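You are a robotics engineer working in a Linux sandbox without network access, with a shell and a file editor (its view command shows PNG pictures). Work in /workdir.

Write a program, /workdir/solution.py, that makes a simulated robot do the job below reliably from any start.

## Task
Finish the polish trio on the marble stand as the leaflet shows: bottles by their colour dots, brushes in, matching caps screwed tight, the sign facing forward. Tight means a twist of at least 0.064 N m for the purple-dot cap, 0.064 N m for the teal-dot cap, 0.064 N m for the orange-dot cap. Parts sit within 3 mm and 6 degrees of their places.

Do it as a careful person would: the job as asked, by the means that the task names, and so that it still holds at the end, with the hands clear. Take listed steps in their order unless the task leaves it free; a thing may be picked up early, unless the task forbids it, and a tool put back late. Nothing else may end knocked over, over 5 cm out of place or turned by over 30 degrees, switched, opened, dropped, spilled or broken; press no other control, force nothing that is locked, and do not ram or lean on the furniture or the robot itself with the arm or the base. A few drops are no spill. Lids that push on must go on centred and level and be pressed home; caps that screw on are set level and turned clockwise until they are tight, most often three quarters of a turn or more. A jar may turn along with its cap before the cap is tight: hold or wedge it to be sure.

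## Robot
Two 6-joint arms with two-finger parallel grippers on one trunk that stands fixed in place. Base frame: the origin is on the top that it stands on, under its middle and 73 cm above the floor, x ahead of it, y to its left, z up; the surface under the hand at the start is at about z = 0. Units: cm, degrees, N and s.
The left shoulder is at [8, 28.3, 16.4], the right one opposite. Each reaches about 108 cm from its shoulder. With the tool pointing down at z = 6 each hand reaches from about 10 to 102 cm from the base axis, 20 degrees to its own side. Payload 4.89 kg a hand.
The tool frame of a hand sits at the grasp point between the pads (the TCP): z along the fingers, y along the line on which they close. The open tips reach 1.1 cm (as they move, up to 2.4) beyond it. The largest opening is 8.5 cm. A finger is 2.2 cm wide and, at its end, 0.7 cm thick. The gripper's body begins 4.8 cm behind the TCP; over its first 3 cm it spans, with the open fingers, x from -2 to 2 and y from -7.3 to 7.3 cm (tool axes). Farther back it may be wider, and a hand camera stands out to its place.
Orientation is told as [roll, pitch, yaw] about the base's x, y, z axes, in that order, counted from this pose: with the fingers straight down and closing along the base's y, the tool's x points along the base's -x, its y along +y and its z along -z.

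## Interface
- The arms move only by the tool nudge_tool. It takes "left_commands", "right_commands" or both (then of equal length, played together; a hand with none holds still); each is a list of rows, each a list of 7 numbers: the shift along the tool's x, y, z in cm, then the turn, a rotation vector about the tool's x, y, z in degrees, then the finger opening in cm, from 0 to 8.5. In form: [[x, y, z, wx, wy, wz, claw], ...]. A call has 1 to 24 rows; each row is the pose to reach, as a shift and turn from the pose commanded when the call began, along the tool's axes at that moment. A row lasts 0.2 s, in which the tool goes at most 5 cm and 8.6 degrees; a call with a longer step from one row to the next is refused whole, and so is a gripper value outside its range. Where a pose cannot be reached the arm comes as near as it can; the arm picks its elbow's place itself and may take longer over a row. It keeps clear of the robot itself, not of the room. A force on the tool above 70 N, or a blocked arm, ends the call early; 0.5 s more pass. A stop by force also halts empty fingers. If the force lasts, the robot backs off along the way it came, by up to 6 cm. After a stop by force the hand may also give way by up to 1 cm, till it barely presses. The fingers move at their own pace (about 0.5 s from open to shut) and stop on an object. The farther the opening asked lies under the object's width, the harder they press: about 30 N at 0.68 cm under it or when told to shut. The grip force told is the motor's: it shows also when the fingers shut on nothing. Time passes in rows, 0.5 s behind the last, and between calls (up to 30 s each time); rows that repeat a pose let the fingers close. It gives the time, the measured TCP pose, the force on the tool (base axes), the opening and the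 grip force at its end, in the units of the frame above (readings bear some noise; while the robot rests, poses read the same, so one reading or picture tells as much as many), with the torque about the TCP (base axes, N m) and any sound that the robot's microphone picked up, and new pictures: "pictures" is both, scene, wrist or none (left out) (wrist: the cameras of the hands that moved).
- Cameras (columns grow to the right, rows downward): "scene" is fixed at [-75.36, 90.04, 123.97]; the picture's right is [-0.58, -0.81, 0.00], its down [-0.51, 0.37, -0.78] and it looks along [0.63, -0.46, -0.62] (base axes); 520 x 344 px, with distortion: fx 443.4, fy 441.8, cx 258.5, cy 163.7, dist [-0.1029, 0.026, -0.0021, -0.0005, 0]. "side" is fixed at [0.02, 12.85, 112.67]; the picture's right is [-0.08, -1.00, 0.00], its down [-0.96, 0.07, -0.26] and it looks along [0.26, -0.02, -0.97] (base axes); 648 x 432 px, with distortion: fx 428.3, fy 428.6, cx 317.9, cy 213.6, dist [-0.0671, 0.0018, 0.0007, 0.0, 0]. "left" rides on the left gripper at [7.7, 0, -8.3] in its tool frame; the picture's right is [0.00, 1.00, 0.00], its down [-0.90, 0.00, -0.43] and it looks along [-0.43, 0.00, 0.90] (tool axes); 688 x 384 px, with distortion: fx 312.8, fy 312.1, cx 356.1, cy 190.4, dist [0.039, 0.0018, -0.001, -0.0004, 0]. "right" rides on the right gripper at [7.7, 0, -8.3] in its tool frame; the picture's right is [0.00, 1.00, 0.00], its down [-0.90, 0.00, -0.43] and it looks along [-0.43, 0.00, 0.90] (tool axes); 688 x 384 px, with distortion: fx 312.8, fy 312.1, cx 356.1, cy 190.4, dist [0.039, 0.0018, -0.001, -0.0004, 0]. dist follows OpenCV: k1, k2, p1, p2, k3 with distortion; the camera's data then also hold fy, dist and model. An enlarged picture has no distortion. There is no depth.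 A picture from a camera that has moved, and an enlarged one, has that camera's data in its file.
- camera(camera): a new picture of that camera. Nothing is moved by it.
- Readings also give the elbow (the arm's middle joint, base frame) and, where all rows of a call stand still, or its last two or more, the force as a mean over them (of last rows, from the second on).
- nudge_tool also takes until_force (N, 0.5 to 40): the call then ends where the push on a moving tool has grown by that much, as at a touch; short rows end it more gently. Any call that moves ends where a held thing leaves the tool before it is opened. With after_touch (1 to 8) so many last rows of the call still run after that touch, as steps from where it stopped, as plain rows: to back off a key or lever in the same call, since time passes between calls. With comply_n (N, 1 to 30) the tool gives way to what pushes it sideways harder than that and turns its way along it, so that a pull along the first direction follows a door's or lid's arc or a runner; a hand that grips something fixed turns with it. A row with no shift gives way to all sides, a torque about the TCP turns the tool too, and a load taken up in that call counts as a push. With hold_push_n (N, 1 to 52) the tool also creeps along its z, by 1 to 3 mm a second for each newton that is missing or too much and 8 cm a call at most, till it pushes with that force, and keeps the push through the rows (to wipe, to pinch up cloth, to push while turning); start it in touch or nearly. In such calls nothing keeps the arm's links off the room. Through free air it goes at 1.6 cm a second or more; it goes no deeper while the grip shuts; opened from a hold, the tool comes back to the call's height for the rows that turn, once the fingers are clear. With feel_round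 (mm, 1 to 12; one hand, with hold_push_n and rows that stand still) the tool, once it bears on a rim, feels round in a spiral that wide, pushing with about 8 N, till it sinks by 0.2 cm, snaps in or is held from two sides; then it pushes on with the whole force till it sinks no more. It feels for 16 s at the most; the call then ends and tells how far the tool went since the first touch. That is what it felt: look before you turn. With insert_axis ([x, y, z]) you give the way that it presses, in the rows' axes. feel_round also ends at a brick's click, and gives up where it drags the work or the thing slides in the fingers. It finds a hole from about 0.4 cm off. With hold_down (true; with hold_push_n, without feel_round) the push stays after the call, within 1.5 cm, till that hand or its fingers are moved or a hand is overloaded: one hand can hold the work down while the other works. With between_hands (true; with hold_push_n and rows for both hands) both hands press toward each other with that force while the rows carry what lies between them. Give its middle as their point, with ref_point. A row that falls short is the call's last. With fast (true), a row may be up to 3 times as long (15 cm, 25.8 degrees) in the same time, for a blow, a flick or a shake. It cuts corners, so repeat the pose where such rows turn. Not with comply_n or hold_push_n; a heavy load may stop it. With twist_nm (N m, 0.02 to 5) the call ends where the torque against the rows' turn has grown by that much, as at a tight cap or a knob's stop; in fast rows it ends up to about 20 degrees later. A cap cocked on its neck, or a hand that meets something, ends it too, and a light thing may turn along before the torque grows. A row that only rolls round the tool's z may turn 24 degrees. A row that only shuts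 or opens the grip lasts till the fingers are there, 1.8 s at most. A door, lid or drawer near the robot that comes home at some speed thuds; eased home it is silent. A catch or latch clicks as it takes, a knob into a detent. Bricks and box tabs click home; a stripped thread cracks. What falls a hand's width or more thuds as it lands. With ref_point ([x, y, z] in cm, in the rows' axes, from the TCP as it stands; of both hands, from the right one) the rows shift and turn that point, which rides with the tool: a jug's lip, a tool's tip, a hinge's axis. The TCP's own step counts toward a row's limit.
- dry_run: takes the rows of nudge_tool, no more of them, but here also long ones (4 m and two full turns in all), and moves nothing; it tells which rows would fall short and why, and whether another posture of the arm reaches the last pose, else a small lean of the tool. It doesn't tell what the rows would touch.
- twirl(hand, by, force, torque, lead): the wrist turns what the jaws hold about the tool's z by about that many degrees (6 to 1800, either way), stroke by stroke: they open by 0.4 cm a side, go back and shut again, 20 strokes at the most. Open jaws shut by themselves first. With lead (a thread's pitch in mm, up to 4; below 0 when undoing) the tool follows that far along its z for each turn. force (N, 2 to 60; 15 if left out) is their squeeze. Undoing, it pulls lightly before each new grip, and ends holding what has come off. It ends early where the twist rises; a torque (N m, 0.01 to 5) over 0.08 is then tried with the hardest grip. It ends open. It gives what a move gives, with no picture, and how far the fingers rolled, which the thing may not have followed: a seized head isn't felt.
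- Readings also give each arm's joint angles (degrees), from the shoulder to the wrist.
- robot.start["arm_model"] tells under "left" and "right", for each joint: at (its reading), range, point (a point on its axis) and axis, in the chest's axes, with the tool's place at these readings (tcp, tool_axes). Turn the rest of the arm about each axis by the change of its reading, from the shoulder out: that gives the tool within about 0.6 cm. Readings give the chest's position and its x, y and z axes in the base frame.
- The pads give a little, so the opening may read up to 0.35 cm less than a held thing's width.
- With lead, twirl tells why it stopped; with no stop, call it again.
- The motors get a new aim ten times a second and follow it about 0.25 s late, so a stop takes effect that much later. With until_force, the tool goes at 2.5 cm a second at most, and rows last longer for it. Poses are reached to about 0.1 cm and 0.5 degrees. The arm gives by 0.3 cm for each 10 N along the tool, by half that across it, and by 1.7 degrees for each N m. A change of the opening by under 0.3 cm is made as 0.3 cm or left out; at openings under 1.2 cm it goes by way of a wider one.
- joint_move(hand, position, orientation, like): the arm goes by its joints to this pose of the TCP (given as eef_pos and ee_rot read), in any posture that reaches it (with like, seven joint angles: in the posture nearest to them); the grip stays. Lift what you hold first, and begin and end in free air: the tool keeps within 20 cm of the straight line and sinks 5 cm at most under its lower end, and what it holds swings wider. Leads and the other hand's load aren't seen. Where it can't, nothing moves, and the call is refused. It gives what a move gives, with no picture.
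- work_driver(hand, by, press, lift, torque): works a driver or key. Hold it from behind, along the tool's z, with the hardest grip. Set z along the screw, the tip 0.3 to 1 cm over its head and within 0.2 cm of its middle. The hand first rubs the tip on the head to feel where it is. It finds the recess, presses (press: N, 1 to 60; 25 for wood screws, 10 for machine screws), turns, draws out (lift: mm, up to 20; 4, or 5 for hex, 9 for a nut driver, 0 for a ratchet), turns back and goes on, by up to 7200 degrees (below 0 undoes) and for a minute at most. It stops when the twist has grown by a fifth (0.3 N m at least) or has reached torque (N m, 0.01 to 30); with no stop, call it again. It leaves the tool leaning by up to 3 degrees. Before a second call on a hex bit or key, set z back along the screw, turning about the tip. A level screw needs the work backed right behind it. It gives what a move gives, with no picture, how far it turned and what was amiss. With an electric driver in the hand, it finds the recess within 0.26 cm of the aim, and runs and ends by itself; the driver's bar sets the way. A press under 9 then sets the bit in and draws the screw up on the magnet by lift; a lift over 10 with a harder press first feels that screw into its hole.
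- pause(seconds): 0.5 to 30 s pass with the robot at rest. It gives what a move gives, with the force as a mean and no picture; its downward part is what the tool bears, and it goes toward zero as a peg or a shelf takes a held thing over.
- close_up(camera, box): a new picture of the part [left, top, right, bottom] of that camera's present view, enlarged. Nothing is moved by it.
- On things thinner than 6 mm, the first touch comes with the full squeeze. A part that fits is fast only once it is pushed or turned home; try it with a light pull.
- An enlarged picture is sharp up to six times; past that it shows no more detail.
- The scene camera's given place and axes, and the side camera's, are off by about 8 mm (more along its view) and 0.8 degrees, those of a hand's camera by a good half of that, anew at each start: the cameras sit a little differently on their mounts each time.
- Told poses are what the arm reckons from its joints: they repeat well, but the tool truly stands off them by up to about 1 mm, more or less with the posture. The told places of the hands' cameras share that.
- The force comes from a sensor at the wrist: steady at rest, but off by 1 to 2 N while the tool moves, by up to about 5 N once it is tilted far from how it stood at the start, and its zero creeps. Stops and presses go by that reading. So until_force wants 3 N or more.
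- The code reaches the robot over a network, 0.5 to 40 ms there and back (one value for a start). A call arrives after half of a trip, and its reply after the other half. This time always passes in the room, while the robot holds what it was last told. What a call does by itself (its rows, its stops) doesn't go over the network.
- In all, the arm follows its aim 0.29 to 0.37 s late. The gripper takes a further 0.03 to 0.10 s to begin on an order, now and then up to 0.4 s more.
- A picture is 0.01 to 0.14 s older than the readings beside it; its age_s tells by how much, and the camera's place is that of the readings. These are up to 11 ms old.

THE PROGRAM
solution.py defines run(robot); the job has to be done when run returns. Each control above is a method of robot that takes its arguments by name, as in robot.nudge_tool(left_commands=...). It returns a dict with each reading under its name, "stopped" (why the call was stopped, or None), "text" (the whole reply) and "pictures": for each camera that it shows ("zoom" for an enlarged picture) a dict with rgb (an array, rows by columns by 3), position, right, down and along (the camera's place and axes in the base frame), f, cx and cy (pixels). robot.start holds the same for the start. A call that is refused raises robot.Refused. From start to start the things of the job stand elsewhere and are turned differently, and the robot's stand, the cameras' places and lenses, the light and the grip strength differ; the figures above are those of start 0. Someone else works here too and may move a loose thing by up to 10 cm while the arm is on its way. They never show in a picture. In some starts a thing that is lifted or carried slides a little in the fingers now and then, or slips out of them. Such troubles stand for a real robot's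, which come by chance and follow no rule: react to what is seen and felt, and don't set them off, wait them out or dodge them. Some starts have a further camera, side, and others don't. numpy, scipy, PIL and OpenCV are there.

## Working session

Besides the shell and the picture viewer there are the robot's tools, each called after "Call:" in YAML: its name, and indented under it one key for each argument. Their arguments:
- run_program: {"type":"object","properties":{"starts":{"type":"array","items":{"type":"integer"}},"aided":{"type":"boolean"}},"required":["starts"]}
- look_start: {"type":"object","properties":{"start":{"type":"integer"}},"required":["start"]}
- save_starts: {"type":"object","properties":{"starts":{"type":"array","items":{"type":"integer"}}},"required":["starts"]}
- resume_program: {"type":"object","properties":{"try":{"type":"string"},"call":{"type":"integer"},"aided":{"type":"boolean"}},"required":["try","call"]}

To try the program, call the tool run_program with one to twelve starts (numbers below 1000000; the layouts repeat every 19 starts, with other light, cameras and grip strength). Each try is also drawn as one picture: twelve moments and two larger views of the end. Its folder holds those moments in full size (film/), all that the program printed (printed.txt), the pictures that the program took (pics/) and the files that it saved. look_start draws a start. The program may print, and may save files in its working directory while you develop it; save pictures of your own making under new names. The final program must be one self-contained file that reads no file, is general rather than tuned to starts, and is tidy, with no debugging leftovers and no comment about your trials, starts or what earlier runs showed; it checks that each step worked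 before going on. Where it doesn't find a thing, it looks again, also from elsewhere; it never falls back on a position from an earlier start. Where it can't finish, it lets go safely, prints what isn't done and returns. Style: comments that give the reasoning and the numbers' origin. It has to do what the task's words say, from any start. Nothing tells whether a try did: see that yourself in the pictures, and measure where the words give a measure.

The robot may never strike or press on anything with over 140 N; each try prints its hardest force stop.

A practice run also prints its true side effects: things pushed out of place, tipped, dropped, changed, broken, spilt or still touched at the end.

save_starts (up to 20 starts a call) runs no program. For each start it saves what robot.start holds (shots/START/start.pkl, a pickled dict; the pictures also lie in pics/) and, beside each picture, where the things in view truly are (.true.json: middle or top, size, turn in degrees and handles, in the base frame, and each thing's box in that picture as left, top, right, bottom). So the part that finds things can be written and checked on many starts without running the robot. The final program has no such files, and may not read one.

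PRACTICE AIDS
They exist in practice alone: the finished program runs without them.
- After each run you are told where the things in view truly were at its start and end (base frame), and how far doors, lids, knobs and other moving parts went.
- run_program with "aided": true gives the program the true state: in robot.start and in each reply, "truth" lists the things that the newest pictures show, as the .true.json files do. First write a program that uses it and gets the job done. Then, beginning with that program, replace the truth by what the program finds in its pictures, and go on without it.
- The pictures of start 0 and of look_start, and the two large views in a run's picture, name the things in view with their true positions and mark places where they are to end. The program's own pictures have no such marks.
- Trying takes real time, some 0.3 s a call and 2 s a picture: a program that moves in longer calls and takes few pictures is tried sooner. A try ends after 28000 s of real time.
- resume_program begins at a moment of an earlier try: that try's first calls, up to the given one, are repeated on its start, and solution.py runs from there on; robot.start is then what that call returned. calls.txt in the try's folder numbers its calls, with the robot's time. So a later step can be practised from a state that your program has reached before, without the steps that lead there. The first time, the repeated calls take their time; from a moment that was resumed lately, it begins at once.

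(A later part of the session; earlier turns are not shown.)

```bash
cd /workdir && cat dev/src/50_view.py dev/src/65_fit.py dev/src/70_parts.py
```

```text
# ---------------------------------------------------------------------------------------------
# Pictures. Only the hands' cameras are used: they come close and can be calibrated on the spot.
# ---------------------------------------------------------------------------------------------
def ramp(value, low, high):
    return np.clip((value - low) / (high - low), 0, 1).astype(np.float32)


class Eye:
    """What is learnt about a hand's camera: how it sits on its mount, and its colour cast."""

    def __init__(self):
        self.error = pose()
        self.white = np.ones(3)

    def balance(self, views):
        """Most of what a wide view shows is the grey table."""
        rgb = np.concatenate([view.rgb[::4, ::4].reshape(-1, 3) for view in views]).astype(float)
        rgb = rgb[(rgb.min(1) > 70) & (rgb.max(1) < 235)]
        self.white = np.median(rgb / rgb.mean(1, keepdims=True), 0)


class View:
    """A picture without distortion, its camera, and the layers that are made from it."""

    def __init__(self, picture, eye):
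        self.eye, self.rgb, self.layers = eye, picture["rgb"], {}
        self.told = pose(picture["position"],
                         np.stack([picture[axis] for axis in ("right", "down", "along")], 1))
        self.focal = np.array([picture["f"], picture.get("fy", picture["f"])])
        self.centre = np.array([picture["cx"], picture["cy"]])
        self.open = np.zeros(self.rgb.shape[:2], np.uint8)  # 1 where nothing known is in the way
        self.open[4:-4, 4:-4] = 1
        self.boxes = []  # known things that may hide some of what the picture was taken for
        if "dist" in picture:
            lens = np.vstack([np.c_[np.diag(self.focal), self.centre], Z])
            self.rgb, self.open = (cv2.undistort(image, lens, np.asarray(picture["dist"], float))
                                   for image in (self.rgb, self.open))

    @property
    def camera(self):
        return self.told @ self.eye.error

    def local(self, points):
        camera = self.camera
        return (points - camera[:3, 3]) @ camera[:3, :3]

    def project(self, points):
        local = self.local(points)
        return self.centre + self.focal * local[..., :2] / np.maximum(local[..., 2:], 0.5)

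    def on_level(self, pixels, z):
        """Where the rays through the pixels meet the height z."""
        camera = self.camera
        rays = np.c_[(pixels - self.centre) / self.focal, np.ones(len(pixels))] @ camera[:3, :3].T
        return camera[:3, 3] + rays * (z - camera[2, 3]) / rays[:, 2:]

    def cover(self, mask, bulk):
        """Clears the mask where the convex hull of some balls shows."""
        depth = self.local(bulk[:, :3])[:, 2]
        ahead = depth > bulk[:, 3] + 0.5
        if ahead.any():
            rim = turn(Z, np.arange(0, 360, 30))[:, :, 0] @ self.camera[:3, :3].T
            points = (bulk[ahead, None, :3] + 1.1 * bulk[ahead, None, 3:] * rim).reshape(-1, 3)
            hull = cv2.convexHull(self.project(points).round().astype(np.int32))
            cv2.fillConvexPoly(mask, hull, 0)

    def cover_robot(self, tool, opening, links):
        """The robot's black fingers and feet must not pass for caps."""
        for finger in finger_bulk(opening):
            self.cover(self.open, carried(tool, finger + [0, 0, 0, 0.15]))
        for ball in np.concatenate([links, MAST]):
            self.cover(self.open, ball[None])
        self.cover(self.open, corners(*MAST_BRACKET))

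    def layer(self, name):
        """How much each pixel looks like a kind of surface: 0 or less is not at all, 1 fully."""
        if name not in self.layers:
            rgb = cv2.GaussianBlur((self.rgb / self.eye.white).astype(np.float32), (0, 0), 0.7)
            red, green, blue = np.moveaxis(rgb / (rgb.sum(2, keepdims=True) + 25), 2, 0)
            # Brightness counts against the picture's lighter parts, as the exposure is automatic.
            light = np.log((rgb.max(2) + 4) / np.percentile(rgb[::4, ::4].max(2), 80))
            # A paint's share of red, green or blue leads by about 0.25; wood lies between grey
            # and orange.
            layer = {
                "purple": lambda: 4 * np.minimum(blue - green, 3 * (red - green)),
                "teal": lambda: 5 * (np.minimum(green, blue) - red),
                "orange": lambda: 5 * np.minimum(red - 1.75 * green + 0.75 * blue, red - blue),
                "wood": lambda: 25 * np.min([green - blue, 2 * (red - green),
                                             0.1 + 2 * green - red - blue], 0) - 0.75,
                "gaudy": lambda: 12 * np.ptp([red, green, blue], axis=0) - 1,
                "dark": lambda: -light / 2 - 0.25,
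                "light": lambda: light / 2 + 1,
                "lines": lambda: 6 * (cv2.GaussianBlur(light, (0, 0), 2) - light),
                "any": lambda: np.log(rgb + 10),
            }[name]()
            self.layers[name] = (np.minimum(layer, 1) if name in COLOURS else layer).astype("f4")
        return self.layers[name]

    @staticmethod
    def sample(layer, pixels):
        rows = np.atleast_2d(pixels[..., 0]).shape
        values = cv2.remap(layer.astype("f4", copy=False), pixels.reshape(rows + (2,)).astype("f4"),
                           None, cv2.INTER_LINEAR)
        return values.reshape(pixels.shape[:-1] + layer.shape[2:])


def vote(views, name, points, masks=None):
    """A layer's mean at some points, over the views that have them in sight. Only where a thing
    really is do all the views agree. One view alone counts for less."""
    total = count = 0
    for view, mask in zip(views, masks or [view.open for view in views]):
        pixels = view.project(points)
        seen = view.sample(mask, pixels)
        total = total + seen * ramp(view.sample(view.layer(name), pixels), 0.1, 1)
        count = count + seen
    return total / np.maximum(count, 1.5)


# ---------------------------------------------------------------------------------------------
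# Exact poses. A part is a few convex pieces; its pose is moved till their outlines lie on the
# edges in all of its pictures.
# ---------------------------------------------------------------------------------------------
# A piece: its corner points, the layer in which it stands out, and, for a flat one, the way it
# faces.
Piece = namedtuple("Piece", "points layer facing", defaults=[None])
ANY_MOTION = np.eye(6)  # columns: shifts along and turns about the base's axes
LEVEL_MOTION = ANY_MOTION[:, [0, 1, 2, 5]]


def rings(*sections):
    """Points round (height, half width, squareness) sections; a squareness of 2 is a circle."""
    ways = turn(Z, np.arange(0, 360, 9))[:, :, 0]
    return np.concatenate([half * ways / np.linalg.norm(ways, power, axis=1)[:, None] + z * Z
                           for z, half, power in sections])


def outline(view, at, piece, spacing):
    """Points along a piece's outline: in the base frame, as pixels, and outward pixel steps that
    are 1 cm long at the part."""
    points = placed(at, piece.points)
    sight = unit(view.camera[:3, 3] - points[0])
    if piece.facing is not None and sight @ at[:3, :3] @ piece.facing < 0.25:
        return None
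    pixels = view.project(points)
    loop = cv2.convexHull(pixels.astype(np.float32), returnPoints=False)[:, 0]
    loop = np.r_[loop, loop[0]]
    sides = np.diff(pixels[loop], axis=0)
    scale = view.focal[0] / max(view.local(points.mean(0))[2], 3)
    way = np.r_[0, np.cumsum(np.linalg.norm(sides, axis=1))] / scale
    marks = np.arange(way[-1] / 100, way[-1], spacing)
    on = np.stack([np.interp(marks, way, column) for column in points[loop].T], 1)
    outward = unit(sides[np.searchsorted(way, marks) - 1]) @ [[0, -scale], [scale, 0]]
    pixels = view.project(on)
    seen = view.sample(view.open, pixels) > 0.99
    for box, half in view.boxes:  # a little smaller than they are, as the part may touch them
        seen &= ~box_blocks(view.camera[:3, 3], on, box, half - 0.1)
    return (on[seen], pixels[seen], outward[seen]) if seen.any() else None


def steps(view, piece, pixels, outward, reach, count):
    """How much the layer falls across the outline, at count places from -reach to reach cm."""
    width = 4  # samples on either side of a place
    offsets = (np.arange(count + 2 * width - 1) - (count + 2 * width - 2) / 2) * 2 * reach / count
    profile = view.sample(view.layer(piece.layer),
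                          pixels[:, None] + offsets[:, None] * outward[:, None])
    means = np.lib.stride_tricks.sliding_window_view(profile, width, axis=1).mean(-1)
    fall = means[:, :-width] - means[:, width:]
    return np.linalg.norm(fall, axis=2) if piece.layer == "any" else fall  # glass: any change


def refine(views, pieces, at, reaches, motions=ANY_MOTION):
    """One round for each reach (cm): finds the edge near every outline point, and moves the pose
    onto those edges by robust least squares."""
    count = 21
    places = np.arange(count) - count // 2
    for reach in reaches:
        pivot = placed(at, pieces[0].points).mean(0)
        rows, misses, weights = [np.zeros((0, 6))], [[]], [[]]
        for view, piece in itertools.product(views, pieces):
            found = outline(view, at, piece, max(0.15, reach / 2))
            if found:
                points, pixels, outward = found
                fall = np.maximum(steps(view, piece, pixels, outward, reach, count), 0)
                favour = (fall * np.exp(-(places / count * 2) ** 2)) ** 3 + 1e-12
                favour *= np.abs(places - places[favour.argmax(1), None]) < 4
                misses.append(favour @ places / favour.sum(1) * 2 * reach / count)
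                weights.append(np.minimum(fall.max(1), 0.5))
                normal = unit(outward)
                normal = np.c_[normal, -np.sum(normal * (pixels - view.centre) / view.focal, 1)]
                normal = normal @ view.camera[:3, :3].T
                rows.append(np.c_[normal, np.cross(points - pivot, normal)])
        rows, misses, weights = np.vstack(rows) @ motions, np.hstack(misses), np.hstack(weights)
        move = np.zeros(motions.shape[1])
        for scale in reach * np.array([1, 0.5, 0.25, 0.25]):
            weighted = rows.T * weights / (1 + ((misses - rows @ move) / scale) ** 2) ** 2
            move = np.linalg.solve(weighted @ rows + 0.05 * np.eye(len(move)), weighted @ misses)
        move = motions @ move
        swing = Rotation.from_rotvec(move[3:]).as_matrix()
        at = pose(pivot + move[:3] + swing @ (at[:3, 3] - pivot), swing @ at[:3, :3])
    return at


def match(views, pieces, at, slack=0.1):
    """The share of the outlines that lies within slack (cm) of an edge."""
    shares = [[]]
    for view, piece in itertools.product(views, pieces):
        found = outline(view, at, piece, 0.15)
        if found:
            fall = steps(view, piece, *found[1:], slack, 7)
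            shares.append(ramp(fall.max(1), 0.03, 0.2))
    shares = np.hstack(shares)
    return shares.sum() / max(len(shares), 20)


# The reaches of the rounds, from the error of a wide view down to two pixels of a close one.
COARSE, FINE = (1.0, 0.8, 0.6, 0.5, 0.4), (0.4, 0.3, 0.25, 0.2, 0.15, 0.15)


def best_fit(views, pieces, guesses, motions=ANY_MOTION):
    """Refines all guesses roughly, and the best of them and the first guess itself finely. Glare
    can pull a rough fit over, so each guess is also tried with its tilt kept."""
    rough = [refine(views, pieces[:1], at, COARSE, kept)
             for at in guesses for kept in (motions, LEVEL_MOTION)]
    rough.sort(key=lambda at: -match(views, pieces, at, 0.15))
    return max((refine(views, pieces, at, FINE, motions) for at in [guesses[0], *rough[:6]]),
               key=lambda at: match(views, pieces, at))


# ---------------------------------------------------------------------------------------------
# The parts: how they look, how they can be held, and where they belong.
# ---------------------------------------------------------------------------------------------
# A way to hold a part: the tool's possible axes in the part's frame, points that stand for the
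# surface which the pads should cover, and the width between the pads.
Grip = namedtuple("Grip", "axes contact width")
# A sort of part: how many there are; its box, its pieces (the layer None is the part's own colour)
# and its grips; the step in degrees after which it looks the same; its place in the stand's frame,
# for the middle pocket; how deep it goes in there, and how much of it the fingers have to leave
# bare for that; how far the hand may lean meanwhile; and the least match of its outline, which
# lies between that of a real one and that of any look-alike.
Kind = namedtuple("Kind", "name count half pieces grips step seat entry bare seat_lean least_match")
ROUND, LEANS = 15, np.arange(-120, 121, 7.5)  # the degrees in which grasps are sampled


def across(step, leans=LEANS, first=0):
    """Tool axes that close across a part's axis, from above or leaning."""
    azimuths = turn(Z, np.arange(first, 360, step))
    return (azimuths[:, None] @ turn(Y, leans) @ TOOL_DOWN).reshape(-1, 3, 3)


# The leaflet asks for no side of a bottle to face forward, so any quarter turn will do.
BOTTLE = Kind(
    "bottle", 3, np.array([1.45, 1.45, 2.65]),
    [Piece(rings((0.78, 0.85, 5.7), (1.6, 1.03, 5.7), (2.4, 1.15, 5.7), (3.52, 1.2, 4.1),
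                 (3.8, 1.12, 3.9), (4.1, 0.45, 2)), None),  # the polish
     Piece(rings((0.08, 1.46, 8), (3.75, 1.42, 10), (4.1, 1.37, 5), (4.2, 0.65, 2)), "any"),
     Piece(rings((4.21, 0.39, 2)), "dark", Z)],  # the hole under the neck
    [Grip(across(90), grid(*[np.linspace(-1.1, 1.1, 6)] * 2, np.linspace(0.3, 3.9, 13)), 2.9)],
    90, np.array([POCKET_X, 0, FLOOR_Z]), 1.4, 1.4, 31, 0.68)
BRUSH = Kind(
    "brush", 3, np.array([0.5, 0.5, 2.94]),
    [Piece(rings((4.35, 0.5, 2), (5.88, 0.44, 2)), "any"),  # the plug
     Piece(rings((5.88, 0.42, 2)), "light", Z),
     Piece(rings((0, 0.15, 2), (0.4, 0.22, 2), (1.3, 0.15, 2)), "dark")],  # the bristles
    [Grip(across(ROUND), np.linspace(4.7 * Z, 5.85 * Z, 12), 0.88)],
    ROUND, np.array([POCKET_X, 0, 2.4]), 4.3, 4.3, 61, 0.5)
# A cap is only put on from straight above, as it is screwed down in the same grip. One that lies
# against a wall can be taken by its ends.
CAP = Kind(
    "cap", 3, np.array([0.98, 0.98, 1.83]),
    [Piece(rings((0, 0.92, 2), (3.6, 0.94, 2), (3.66, 0.86, 2)), "dark"),
     Piece(rings((3.66, 0.83, 2)), "light", Z),  # the white ring round the dot
     Piece(rings((0.03, 0.62, 2)), "dark", -Z)],  # the bore
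    [Grip(across(ROUND), np.linspace(0.2 * Z, 3.5 * Z, 23), 1.96),
     Grip(np.concatenate([turn(Z, np.arange(0, 360, ROUND)) @ turn(X, side) @ TOOL_DOWN
                          for side in (-90, 90)]), rings((1.83, 0.78, 2)), 3.66)],
    ROUND, np.array([POCKET_X, 0, 6.0]), 2.3, 0.8, 1, 0.62)
CAP_TIGHT_Z = 5.7  # of its rim, after one and a half turns of 2 mm
# The sign is held low, so that the pads still cover it after a slide of 2 cm.
SIGN = Kind(
    "sign", 1, np.array([0.15, 5.5, 5.75]),
    [Piece(grid([-0.15], [-5.45, 5.45], [0, 11.45]), "dark", -X),  # the print
     Piece(grid([-0.15, 0.15], [-5.5, 5.5], [11.47]), "light", Z)],  # the white top edge
    [Grip(across(180, [0], 90), grid([0], np.linspace(-0.9, 0.9, 7), np.linspace(6.8, 10.2, 18)),
          0.3)],
    360, np.array([SLOT_X, 0, FLOOR_Z]), 1.4, 1.4, 1, 0.5)
LOAD_SLACK = 1.2  # cm of room round a carried part on top of the margin, as it may slide


class Part:
    """A part as it was last seen. A cap's colour is None until its dot has been seen."""

    def __init__(self, kind, colour, at):
        self.kind, self.colour, self.at = kind, colour, at
        self.hand = None  # the hand whose camera measured the pose
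        self.tight = self.squared = False  # of a cap, and of its bottle since it was capped
        self.failures = []  # the hand and the tool's pose of each grasp that led to a setback

    def __str__(self):
        return f"{self.colour} {self.kind.name}" if self.colour else self.kind.name

    @property
    def pieces(self):
        return [piece._replace(layer=piece.layer or self.colour) for piece in self.kind.pieces]

    @property
    def box(self):
        return self.at @ pose(Z * self.kind.half[2]), self.kind.half

    @property
    def middle(self):
        return self.box[0][:3, 3]

    @property
    def slotted(self):
        """Whether it stands in a hole or on a bottle, rather than loose on the table or a board."""
        return self.kind in (BRUSH, SIGN) or tilt(self.at) < 10 and self.at[2, 3] > 1

    @property
    def points(self):
        """All over its box, in its own frame."""
        half = self.kind.half
        return grid(*[np.linspace(-h, h, int(h / 0.8) + 2) for h in half]) + Z * half[2]

    def load(self, grasp):
        """Balls round the part, in the frame of a tool that has this pose on it."""
        return balls(placed(np.linalg.inv(grasp), self.points), LOAD_SLACK)

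    def distrust(self, tool):
        """How many of the failed grasps lay within about 6 cm and 30 degrees of a tool pose. One
        failure may be chance; two rule the pose out."""
        count = sum(np.exp(-(cm / 6) ** 2 - (degrees / 30) ** 2)
                    for cm, degrees in (gap(tool, failed) for _, failed in self.failures))
        return count if count < 1.5 else np.inf

    def guesses(self, views, floor):
        """Poses to start a fit from: as expected, standing there, and in all sorts of attitudes
        round the spot nearby at which most of the pictures show the part's surface."""
        if self.kind is SIGN:  # it leans either way in its slot, or not at all
            upright = pose(self.at[:3, 3], turn(Z, heading(self.at[:3, 0])))
            return [self.at, *upright @ pose(axes=turn(Y, [0, -4.5, 4.5]))]
        if self.kind is BRUSH:
            return list(shifted(self.at, grid(*[[0, -0.35, 0.35]] * 2, [0])))
        offsets = grid(*[np.arange(-8, 9) * 0.3] * 3).reshape(17, 17 * 17, 3)
        votes = vote(views, self.pieces[0].layer, self.middle + offsets).reshape(17, 17, 17)
        spot = self.middle + offsets.reshape(-1, 3)[ndimage.gaussian_filter(votes, 2).argmax()]
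        standing = turn(Z, [0, 30, 60] if self.kind is BOTTLE else [0])
        fallen = turn(Z, np.arange(0, 360, 30))[:, None] @ turn(Y, [45, 90])
        axes = np.concatenate([standing, fallen.reshape(-1, 3, 3), turn(Y, [180])])
        return [self.at, *pose(np.r_[self.middle[:2], floor], standing),
                *pose(spot, axes) @ pose(-Z * self.kind.half[2])]

    def fit(self, views, floor):
        """Takes the pose from close views. Returns how well the outlines match."""
        # A brush in a hole hangs straight from its flange; the short plug would not tell a tilt.
        hanging = self.kind is BRUSH and tilt(self.at) < 1
        at = best_fit(views, self.pieces, self.guesses(views, floor),
                      LEVEL_MOTION if hanging else ANY_MOTION)
        if self.kind is CAP:
            at = refine(views, self.pieces, self.read_cap(views, at), FINE[2:])
        # A tilt of up to 4 degrees is noise, and so is a greater one that matches hardly better
        # than none. Only the tall sign's tilt is measured to half a degree.
        if tilt(at) < 20 and self.kind is not SIGN:
            top = placed(at, 2 * Z[None] * self.kind.half)[0]
            upright = pose(top - 2 * Z * self.kind.half, turn(Z, heading(at[:3, 0])))
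            upright = refine(views, self.pieces, upright, FINE, LEVEL_MOTION)
            loss = match(views, self.pieces, at) - match(views, self.pieces, upright)
            at = upright if tilt(at) < 4 or loss < 0.03 else at
        if self.kind.step == ROUND:  # a round part's y axis is taken to be level
            side = unit(np.cross(Z, at[:3, 2]) + 1e-3 * Y)
            side = unit(side - (side @ at[:3, 2]) * at[:3, 2])
            at = pose(at[:3, 3], np.stack([np.cross(side, at[:3, 2]), side, at[:3, 2]], 1))
        self.at = at
        return min(match(views, self.pieces, at), match(views, self.pieces[:1], at))

    def read_cap(self, views, at):
        """The cap's pose with the right end up; notes the dot's colour if it shows. An end that
        is seen and has no colour is the open one."""
        ends, marks = [at, at @ pose(2 * Z * CAP.half, turn(X, 180))], []
        for end in ends:
            dot = placed(end, rings((3.66, 0.3, 2), (3.66, 0.55, 2)))
            facing = [view for view in views
                      if unit(view.camera[:3, 3] - dot[0]) @ end[:3, 2] > 0.3]
            paints = [max([0] + [vote([view] * 2, colour, dot).mean() for view in facing])
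                      for colour in COLOURS]
            if max(paints) > 0.2:
                self.colour = COLOURS[np.argmax(paints)]
                return end
            marks.append(len(facing))
        return ends[np.argmin(marks)]

    def stays(self, view):
        """Whether one more picture shows the part where it is believed to be. It is taken from
        where the hand happens to be, so less of a match is asked. If under 3 cm of the outline are
        in sight, as when the sign is seen edge on, only the grip can tell."""
        in_sight = outline(view, self.at, self.pieces[0], 0.15)
        if in_sight is None or len(in_sight[0]) < 20:
            return True
        across_sight = np.vstack([view.camera[:3, :2], np.zeros((3, 2))])
        seen = refine([view], self.pieces, self.at, FINE, across_sight)
        return (gap(seen, self.at)[0] < 0.25
                and match([view], self.pieces, seen) > 0.7 * self.kind.least_match)
```

```bash
cd /workdir && cat dev/src/55_stand.py; sed -n 1,60p dev/src/80_scout.py; cat dev/debug.py | head -120; ls runs | tail -60 | tr '\n' ' '
```

```text
# ---------------------------------------------------------------------------------------------
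# The stand. Its three dots give its pose, and they are the target that calibrates the cameras.
# ---------------------------------------------------------------------------------------------
DOTS = np.array([[DOT_X, y, 2 * STAND_HALF[2]] for y in (-DOT_PITCH, 0, DOT_PITCH)])


def spots(view, colour):
    """Pixels of the middles of all round blobs of a dot's size."""
    layer = view.layer(colour) * view.open
    # Cutting at half of the nearby peak finds the true rim of pale and strong dots alike.
    peak = cv2.dilate(layer, np.ones((int(view.focal[0] / 50) * 2 + 1,) * 2, np.uint8))
    labels = ndimage.label((layer > peak / 2) & (peak > 0.2))[0]
    found = []
    for label, box in enumerate(ndimage.find_objects(labels), 1):
        rows, columns = np.nonzero(ndimage.binary_fill_holes(labels[box] == label))
        pixels = np.c_[columns + box[1].start, rows + box[0].start]
        if len(pixels) > 12:
            # An even disc's points scatter by half its radius in every direction.
            scatter = np.cov(view.on_level(pixels, DOTS[0, 2])[:, :2].T)
            radii = 2 * np.sqrt(np.abs(np.linalg.eigvalsh(scatter))) / DOT_RADIUS
            if 0.65 < radii[0] and radii[1] < min(1.35, 1.25 * radii[0]):
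                found.append(pixels.mean(0))
    return found


def stand_under(places):
    """The stand's pose for the places of its dots, from the robot's right to its left."""
    return pose(places.mean(0), turn(Z, heading(places[2] - places[0]) - 90)) @ pose(-DOTS[1])


def find_dots(view):
    """Three dots in a row, from the robot's right to its left: colours, pixels, the stand's
    pose. None if the view does not show them. The leaflet's drawn dots have another pitch."""
    best, least = None, 0.8  # a camera 2 cm off along its view scales the row by a tenth
    for pixels in itertools.product(*[spots(view, colour) for colour in COLOURS]):
        places = view.on_level(np.array(pixels), DOTS[0, 2])
        order = np.argsort(places[:, 1])
        stand = stand_under(places[order])
        misfit = np.abs(placed(stand, DOTS) - places[order]).max()
        if misfit < least:
            best, least = ([COLOURS[i] for i in order], np.array(pixels)[order], stand), misfit
    return best


def calibrate(eye, sightings):
    """Fits the camera's seat on its mount and the stand's pose to (view, dot pixels) pairs from
    several sides. Returns the stand's pose and the largest misfit in cm."""
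    def stand_at(values):
        return pose(values[6:9], turn(Z, values[9]))

    def misfits(values):
        eye.error = pose(values[:3], Rotation.from_rotvec(values[3:6], degrees=True).as_matrix())
        dots = placed(stand_at(values), DOTS)
        return np.concatenate([(view.project(dots) - pixels) * view.local(dots)[:, 2:] / view.focal
                               for view, pixels in sightings]).ravel()

    # Weak priors: the mount is off by about 0.5 cm and 0.5 degrees, the table is at z = 0, and
    # a dot is measured to 0.02 cm.
    weights = 0.02 / np.array([0.7] * 6 + [np.inf, np.inf, 0.1, np.inf])
    view, pixels = sightings[0]
    guess = np.r_[np.zeros(6), view.on_level(pixels, DOTS[0, 2])[1] - DOTS[1], 0]
    values = least_squares(lambda v: np.r_[misfits(v), weights * v], guess,
                           loss="soft_l1", f_scale=0.04).x
    return stand_at(values), np.abs(misfits(values)).max()


# ---------------------------------------------------------------------------------------------
# Looking: where to hold the camera, and what is known of the table.
# ---------------------------------------------------------------------------------------------
AIM = 19.0  # degrees from the fingers: what is looked at shows a little above their tips
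CLOSE = 21.0  # cm: about 15 pixels of the camera to a cm, and the fingers stay 10 cm up
SLANTS = (19, 32, 45)  # degrees from straight above
# Wide views for the left hand (mirrored for the right): x, y, slant, azimuth, from 46 cm.
SURVEY = [(27, 22, -6, 0), (27, 2, -6, 0), (13, 4, 4, -80), (20, -15, 14, -90)]


def viewpoints(target, distance, slant, azimuth):
    """Tool poses from which the camera sees the target, slant degrees from straight above."""
    axes = turn(Z, azimuth) @ turn(Y, AIM - np.asarray(slant, float)) @ TOOL_DOWN
    ahead = np.multiply.outer(distance, turn(Y, -AIM) @ Z) + CAMERA_PLACE
    return pose(target - (axes @ ahead[..., None])[..., 0], axes)


class Scout:
    """Takes the pictures, and keeps the room's model and the list of parts up to date."""

    def __init__(self, rig):
        self.rig, self.room = rig, rig.room
        self.eyes = {hand: Eye() for hand in SIDE}
        self.stands = {}  # the stand's pose as each arm reckons it
        self.dots = None  # their colours, from the robot's right to its left
        self.rack = self.holder = None  # the poses of their boards
        self.parts = []
        self.missed = []  # tall parts that were not seen again, and may be there all the same

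    def note(self, part):
        if part not in self.parts:
            self.parts.append(part)
        self.room.boxes[part] = part.box

    def forget(self, part):
        self.parts = [other for other in self.parts if other is not part]
        self.missed = [other for other in self.missed if other is not part]
        self.room.boxes.pop(part, None)

    def known(self, kind):
        return [part for part in self.parts if part.kind is kind]

    def picture(self, hand, target=None, size=None, skip=()):
        """A whole picture, or an enlarged one that is size cm wide at the target."""
        rig, tool = self.rig, self.rig.tool(hand)
        if target is None:
            view = View(rig.call("camera", camera=hand)["pictures"][hand], self.eyes[hand])
        else:
            lens = rig.robot.start["pictures"][hand]
            frame = np.array(lens["rgb"].shape[1::-1])
            camera = tool @ pose(CAMERA_PLACE, turn(Y, -CAMERA_SLANT) @ turn(Z, 90))
            local = (target - camera[:3, 3]) @ camera[:3, :3]
            half = frame / 2 * np.clip(size * lens["f"] / local[2] / frame[0], 1 / 6, 1)
            middle = np.clip([lens["cx"], lens["cy"]] + lens["f"] * local[:2] / local[2],
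                             half, frame - half)
            box = np.r_[middle - half, middle + half].round().astype(int).tolist()
            view = View(rig.call("close_up", camera=hand, box=box)["pictures"]["zoom"],
                        self.eyes[hand])
            view.boxes = self.room.near(target, 9, skip)
        links = np.concatenate([forward(hand, rig.joints(hand))[1][0],


# ======================= DEV ONLY =======================
import pickle as _pk, time as _tm, traceback as _tb
np.set_printoptions(precision=2, suppress=True, linewidth=200)
import builtins as _bi
def print(*a):
    with open('log.txt', 'a') as f: _bi.print(*a, file=f)
    if str(a[0]).startswith(('Not done', 'The polish', 'Traceback')): _bi.print(*a)
class _Proxy:
    def __init__(self, robot):
        self._r = robot; self.start = robot.start; self.Refused = robot.Refused
        self.truth = {}; self.n = 0; self.t = 0; self.last_truth = []; self.LOG = []
    def __getattr__(self, name):
        f = getattr(self._r, name)
        def call(**kw):
            r = f(**kw); self.n += 1
            self.t = r.get('time_s', self.t)
            if r.get('truth') is not None and r.get('pictures'): self.last_truth = r['truth']
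            if r.get('stopped') and 'changed by as much' not in r['stopped'] and name != 'twirl': print(f'   [{self.n}] {name} stopped: {r["stopped"]}')
            if name == 'twirl' or 'feel_round' in kw:
                print(f'   [{self.n}] {name}:', ' | '.join(l for l in r['text'].split('\n') if not any(k in l for k in ('joint', 'elbow', 'chest', 'eef', 'ee_rot', 'force:', 'torque:', 'truth', 'head pan', 'commanded pose', 'time_s', 'right_width', 'left_width')))[:600])
            for l in r['text'].split('\n'):
                if 'sound' in l.lower() or 'microphone' in l.lower(): print(f'   [{self.n}] SOUND', l[:200])
                if 'leant' in l or 'out of reach' in l or 'left the' in l: print(f'   [{self.n}] NOTE', l[:200])
            return r
        return call
_P = None
_NAMES = {'bottle': 'polish bottle', 'cap': 'dot cap', 'brush': 'brush', 'sign': 'header sign'}
def _true(kind, near):
    c = [t for t in _P.last_truth if _NAMES[kind.name] in t['name'] and 'rack' not in t['name']]
    if not c: return None
    return min(c, key=lambda t: np.linalg.norm(np.array(t['centre']) - near))
def _ts(t, mid):
    return '' if t is None else f"TRUE {t['name']} d={np.array(t['centre']) - mid} yaw {t['yaw']} tilt {t.get('tilt')}"
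def _wrap(cls, name, after=None, before=None):
    f = getattr(cls, name)
    def g(self, *a, **k):
        if before: before(self, *a, **k)
        t0 = _tm.process_time()
        r = f(self, *a, **k)
        if after: after(self, r, _tm.process_time() - t0, *a, **k)
        return r
    setattr(cls, name, g)
def _say(*a): print(f'[{_P.n} {_P.t:.0f}s]', *a)
def _pack(v):
    return dict(png=cv2.imencode('.png', v.rgb)[1], open=cv2.imencode('.png', v.open)[1], told=v.told, focal=v.focal, centre=v.centre, boxes=v.boxes, error=v.eye.error, white=v.eye.white)
_lastfit = {}
def _fit_before(self, views, floor): _lastfit['guess'] = self.at
def _fit_after(self, r, dt, views, floor):
    t = _true(self.kind, self.middle)
    _say(f'   fit {self} n={len(views)} q={r:.2f} mid={self.middle} tilt={tilt(self.at):.0f} yaw={heading(self.at[:3,0]):.1f} {dt:.1f}s', _ts(t, self.middle))
    _P.LOG.append(dict(tag='fit', n=_P.n, kind=self.kind.name, colour=self.colour, guess=_lastfit['guess'], floor=floor, at=self.at, q=r, true=t, views=[_pack(v) for v in views]))
_wrap(Part, 'fit', _fit_after, _fit_before)
def _stays_after(self, r, dt, view):
    seen = refine([view], self.pieces, self.at, FINE, np.vstack([view.camera[:3, :2], np.zeros((3, 2))]))
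    _say(f'   stays {r} off={gap(seen, self.at)[0]:.2f} q={match([view], self.pieces, seen):.2f}', _ts(_true(self.kind, self.middle), self.middle))
    _P.LOG.append(dict(tag='stays', n=_P.n, kind=self.kind.name, colour=self.colour, at=self.at, r=r, views=[_pack(view)]))
_wrap(Part, 'stays', _stays_after)
_wrap(Scout, 'find_stand', lambda s, r, dt, v: _say('stand', s.dots, {h: (s.stands[h][:3, 3], round(heading(s.stands[h][:3, 0]), 2)) for h in s.stands}))
def _fs_before(s, h): _lastfit['stand'] = s.stands[h]; _lastfit['n'] = _P.n
def _fs_after(s, r, dt, h):
    t = [t for t in _P.last_truth if 'marble' in t['name']]
    _say(f'   follow {h} calls={_P.n - _lastfit["n"]} moved={(s.stands[h] - _lastfit["stand"])[:2, 3]} yaw {heading(s.stands[h][:3, 0]):.2f}', t and f"TRUE d={np.array(t[0]['centre'][:2]) - s.stands[h][:2, 3]} yaw {t[0]['yaw']}")
_wrap(Scout, 'follow_stand', _fs_after, _fs_before)
_wrap(Scout, 'measure_turn', lambda s, r, dt, b: _say(f'   turn {b} yaw={heading(b.at[:3,0]):.1f}', _ts(_true(b.kind, b.middle), b.middle)))
_wrap(Handler, 'adjust', None, lambda s, p, t, m, d=0: _say(f'ADJUST {p} by {d:.1f}'))
_cal = calibrate
def calibrate(eye, sightings):
    r = _cal(eye, sightings)
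    _say(f'   calibrate n={len(sightings)} misfit={r[1]:.3f} stand={r[0][:3,3]} yaw={heading(r[0][:3,0]):.2f} e={eye.error[:3,3]}')
    _P.LOG.append(dict(tag='cal', n=_P.n, S=[(v.told, v.focal, v.centre, p) for v, p in sightings]))
    return r
_wrap(Scout, 'survey', lambda s, r, dt, **k: (_say('survey', len(r)), _P.LOG.append(dict(tag='survey', n=_P.n, views=[_pack(v) for v in r]))))
_wrap(Scout, 'search', lambda s, r, dt, kind, *a: _say('searched', kind.name, [str(p) for p in s.known(kind)]))
_wrap(Scout, 'map_clutter', lambda s, r, dt, v: _P.LOG.append(dict(tag='room', n=_P.n, clutter=s.room.clutter.astype('f2'), boxes={str(k) + ('' if isinstance(k, str) else str(id(k))): b for k, b in s.room.boxes.items()})))
_wrap(Job, 'choose', lambda s, r, dt, *a: _say(f'choose {dt:.1f}s', r and (str(r[0]), r[1], r[2], r[3].hand)))
def _move_before(s, part, plan):
    _say(f'MOVE {part} -> {plan.goal.name} {plan.hand} score={plan.score:.2f} lean {lean(part.at @ plan.grasp):.0f}/{lean(plan.target @ plan.grasp):.0f} open {plan.opening:.1f} grasp {plan.grasp[:3,3]} target {plan.target[:3,3]}' + (f' side {plan.sidestep}' if plan.sidestep.any() else ''))
    _lastfit['held'] = (part, plan)
_wrap(Handler, 'move', None, _move_before)
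_wrap(Handler, 'drag', None, lambda s, part, plan: _say(f'DRAG {part} {plan.hand} lean {lean(part.at @ plan.grasp):.0f} open {plan.opening:.1f} by {plan.sidestep}'))
def _inhand(rig, what):
    if 'held' not in _lastfit or not (len(rig.load[_lastfit['held'][1].hand]) or what == 'grip'): return
    part, plan = _lastfit['held']; h = plan.hand
    tool = rig.tool(h); at = tool @ np.linalg.inv(plan.grasp); mid = placed(at, Z[None] * part.kind.half)[0]
    r = _P.camera(camera=h); t = _true(part.kind, mid)
    d = None if t is None else (np.array(t['centre']) - mid) @ tool[:3, :3]
    _say(f'   inhand {what} w={rig.width(h)} f={rig.state[h + "_grasp_force"]} dtool={d} tilt exp {tilt(at):.0f}', _ts(t, mid))
    P = dict(r['pictures'][h]); P['png'] = cv2.imencode('.png', P.pop('rgb'))[1]
    _P.LOG.append(dict(tag='inhand', n=_P.n, what=what, kind=part.kind.name, colour=part.colour, hand=h, tool=tool, grasp=plan.grasp, true=t, pic=P, width=rig.width(h), error=_J.scout.eyes[h].error, white=_J.scout.eyes[h].white))
if 'STUDY' in globals():
    _wrap(Handler, 'clasp', lambda s, r, dt, *a: _inhand(s.rig, 'grip'))
    _wrap(Handler, 'pick', lambda s, r, dt, *a: _inhand(s.rig, 'lifted'))
    _wrap(Rig, 'travel', lambda s, r, dt, h, g: len(s.load[h]) and _inhand(s, 'hover'))
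    _wrap(Handler, 'lower', lambda s, r, dt, *a: (_inhand(s.rig, 'down'), _lastfit.pop('held', 0)))
_wrap(Handler, 'lower', lambda s, r, dt, part, plan: _say(f'   lowered short={r:.2f} force={s.rig.state[plan.hand + "_force"]}'))
_J = None
def _keep(s, r, dt, robot):
    global _J
    _J = s
_wrap(Job, '__init__', _keep)
_run = run
def run(robot):
    global _P
    _P = _Proxy(robot)
    try: _run(_P)
    except Exception: print(_tb.format_exc())
    finally:
        _say('END cpu', round(_tm.process_time()))
        _pk.dump(_P.LOG, open('log.pkl', 'wb'))
def _choose_before(s, kind):
    _P.LOG.append(dict(tag='choose', n=_P.n, kind=kind.name, clutter=s.room.clutter.astype('f2'), stands=dict(s.scout.stands), dots=s.scout.dots,
        boxes={k: b for k, b in s.room.boxes.items() if isinstance(k, str)},
        parts=[dict(kind=p.kind.name, colour=p.colour, at=p.at, hand=p.hand, tight=p.tight, failures=list(p.failures), missed=p in s.scout.missed) for p in s.scout.parts + s.scout.missed]))
_wrap(Job, 'choose', None, _choose_before)
023_start33 023_start36 024_start20 024_start21 024_start33 025_start1007 025_start1011 025_start1013 025_start1015 025_start1016 025_start1019 025_start1020 025_start1022 025_start1023 025_start1024 026_start1008 026_start1009 026_start1010 026_start1012 026_start1014 026_start1017 026_start1018 026_start1021 026_start1025 027_start1010 028_start1010 029_start1010 029_start13 029_start9 030_start12 030_start13 030_start17 031_start17 032_start1026 032_start1027 032_start1028 032_start1029 032_start1030 032_start1031 032_start1032 032_start1033 032_start1034 032_start1035 033_start1026 033_start1027 033_start1035 034_start1035 035_start1024 035_start1035 036_start1036 036_start1037 036_start1038 036_start1039 036_start1040 036_start1041 036_start1042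 036_start1043 036_start1044 036_start1046 036_start1054 
```

```bash
cd /workdir && grep -il "square\|straighten" runs/*/log.txt runs/*/printed.txt | head -40; grep -ih "square\|straighten" runs/02[3-9]*/log.txt runs/03*/log.txt | head -80
```

```text
runs/023_start33/log.txt
runs/029_start1010/log.txt
runs/029_start13/log.txt
runs/029_start9/log.txt
runs/030_start12/log.txt
runs/030_start13/log.txt
runs/030_start17/log.txt
runs/017_start32/printed.txt
runs/017_start36/printed.txt
runs/023_start33/printed.txt
runs/026_start1010/printed.txt
runs/029_start1010/printed.txt
runs/029_start13/printed.txt
runs/029_start9/printed.txt
runs/030_start12/printed.txt
runs/030_start13/printed.txt
runs/030_start17/printed.txt
runs/032_start1035/printed.txt
Not done: the teal bottle; the orange bottle; the brush for the teal bottle; the brush for the orange bottle; the cap for the teal bottle; the cap for the orange bottle; straightening the teal bottle; straightening the orange bottle; the sign; standing the sign upright
Not done: the teal bottle; the orange bottle; the purple bottle; the brush for the teal bottle; the brush for the orange bottle; the brush for the purple bottle; the cap for the teal bottle; the cap for the orange bottle; the cap for the purple bottle; straightening the teal bottle; straightening the orange bottle; straightening the purple bottle; standing the sign upright
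Not done: the teal bottle; the orange bottle; the purple bottle; the brush for the teal bottle; the brush for the orange bottle; the brush for the purple bottle; the cap for the teal bottle; the cap for the orange bottle; the cap for the purple bottle; straightening the teal bottle; straightening the orange bottle; straightening the purple bottle; standing the sign upright
Not done: the teal bottle; the orange bottle; the purple bottle; the brush for the teal bottle; the brush for the orange bottle; the brush for the purple bottle; the cap for the teal bottle; the cap for the orange bottle; the cap for the purple bottle; straightening the teal bottle; straightening the orange bottle; straightening the purple bottle; standing the sign upright
Not done: the teal bottle; the orange bottle; the purple bottle; the brush for the teal bottle; the brush for the orange bottle; the brush for the purple bottle; the cap for the teal bottle; the cap for the orange bottle; the cap for the purple bottle; straightening the teal bottle; straightening the orange bottle; straightening the purple bottle
Not done: the teal bottle; the orange bottle; the purple bottle; the brush for the teal bottle; the brush for the orange bottle; the brush for the purple bottle; the cap for the teal bottle; the cap for the orange bottle; the cap for the purple bottle; straightening the teal bottle; straightening the orange bottle; straightening the purple bottle; standing the sign upright
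Not done: the teal bottle; the orange bottle; the purple bottle; the brush for the teal bottle; the brush for the orange bottle; the brush for the purple bottle; the cap for the teal bottle; the cap for the orange bottle; the cap for the purple bottle; straightening the teal bottle; straightening the orange bottle; straightening the purple bottle; the sign; standing the sign upright
```

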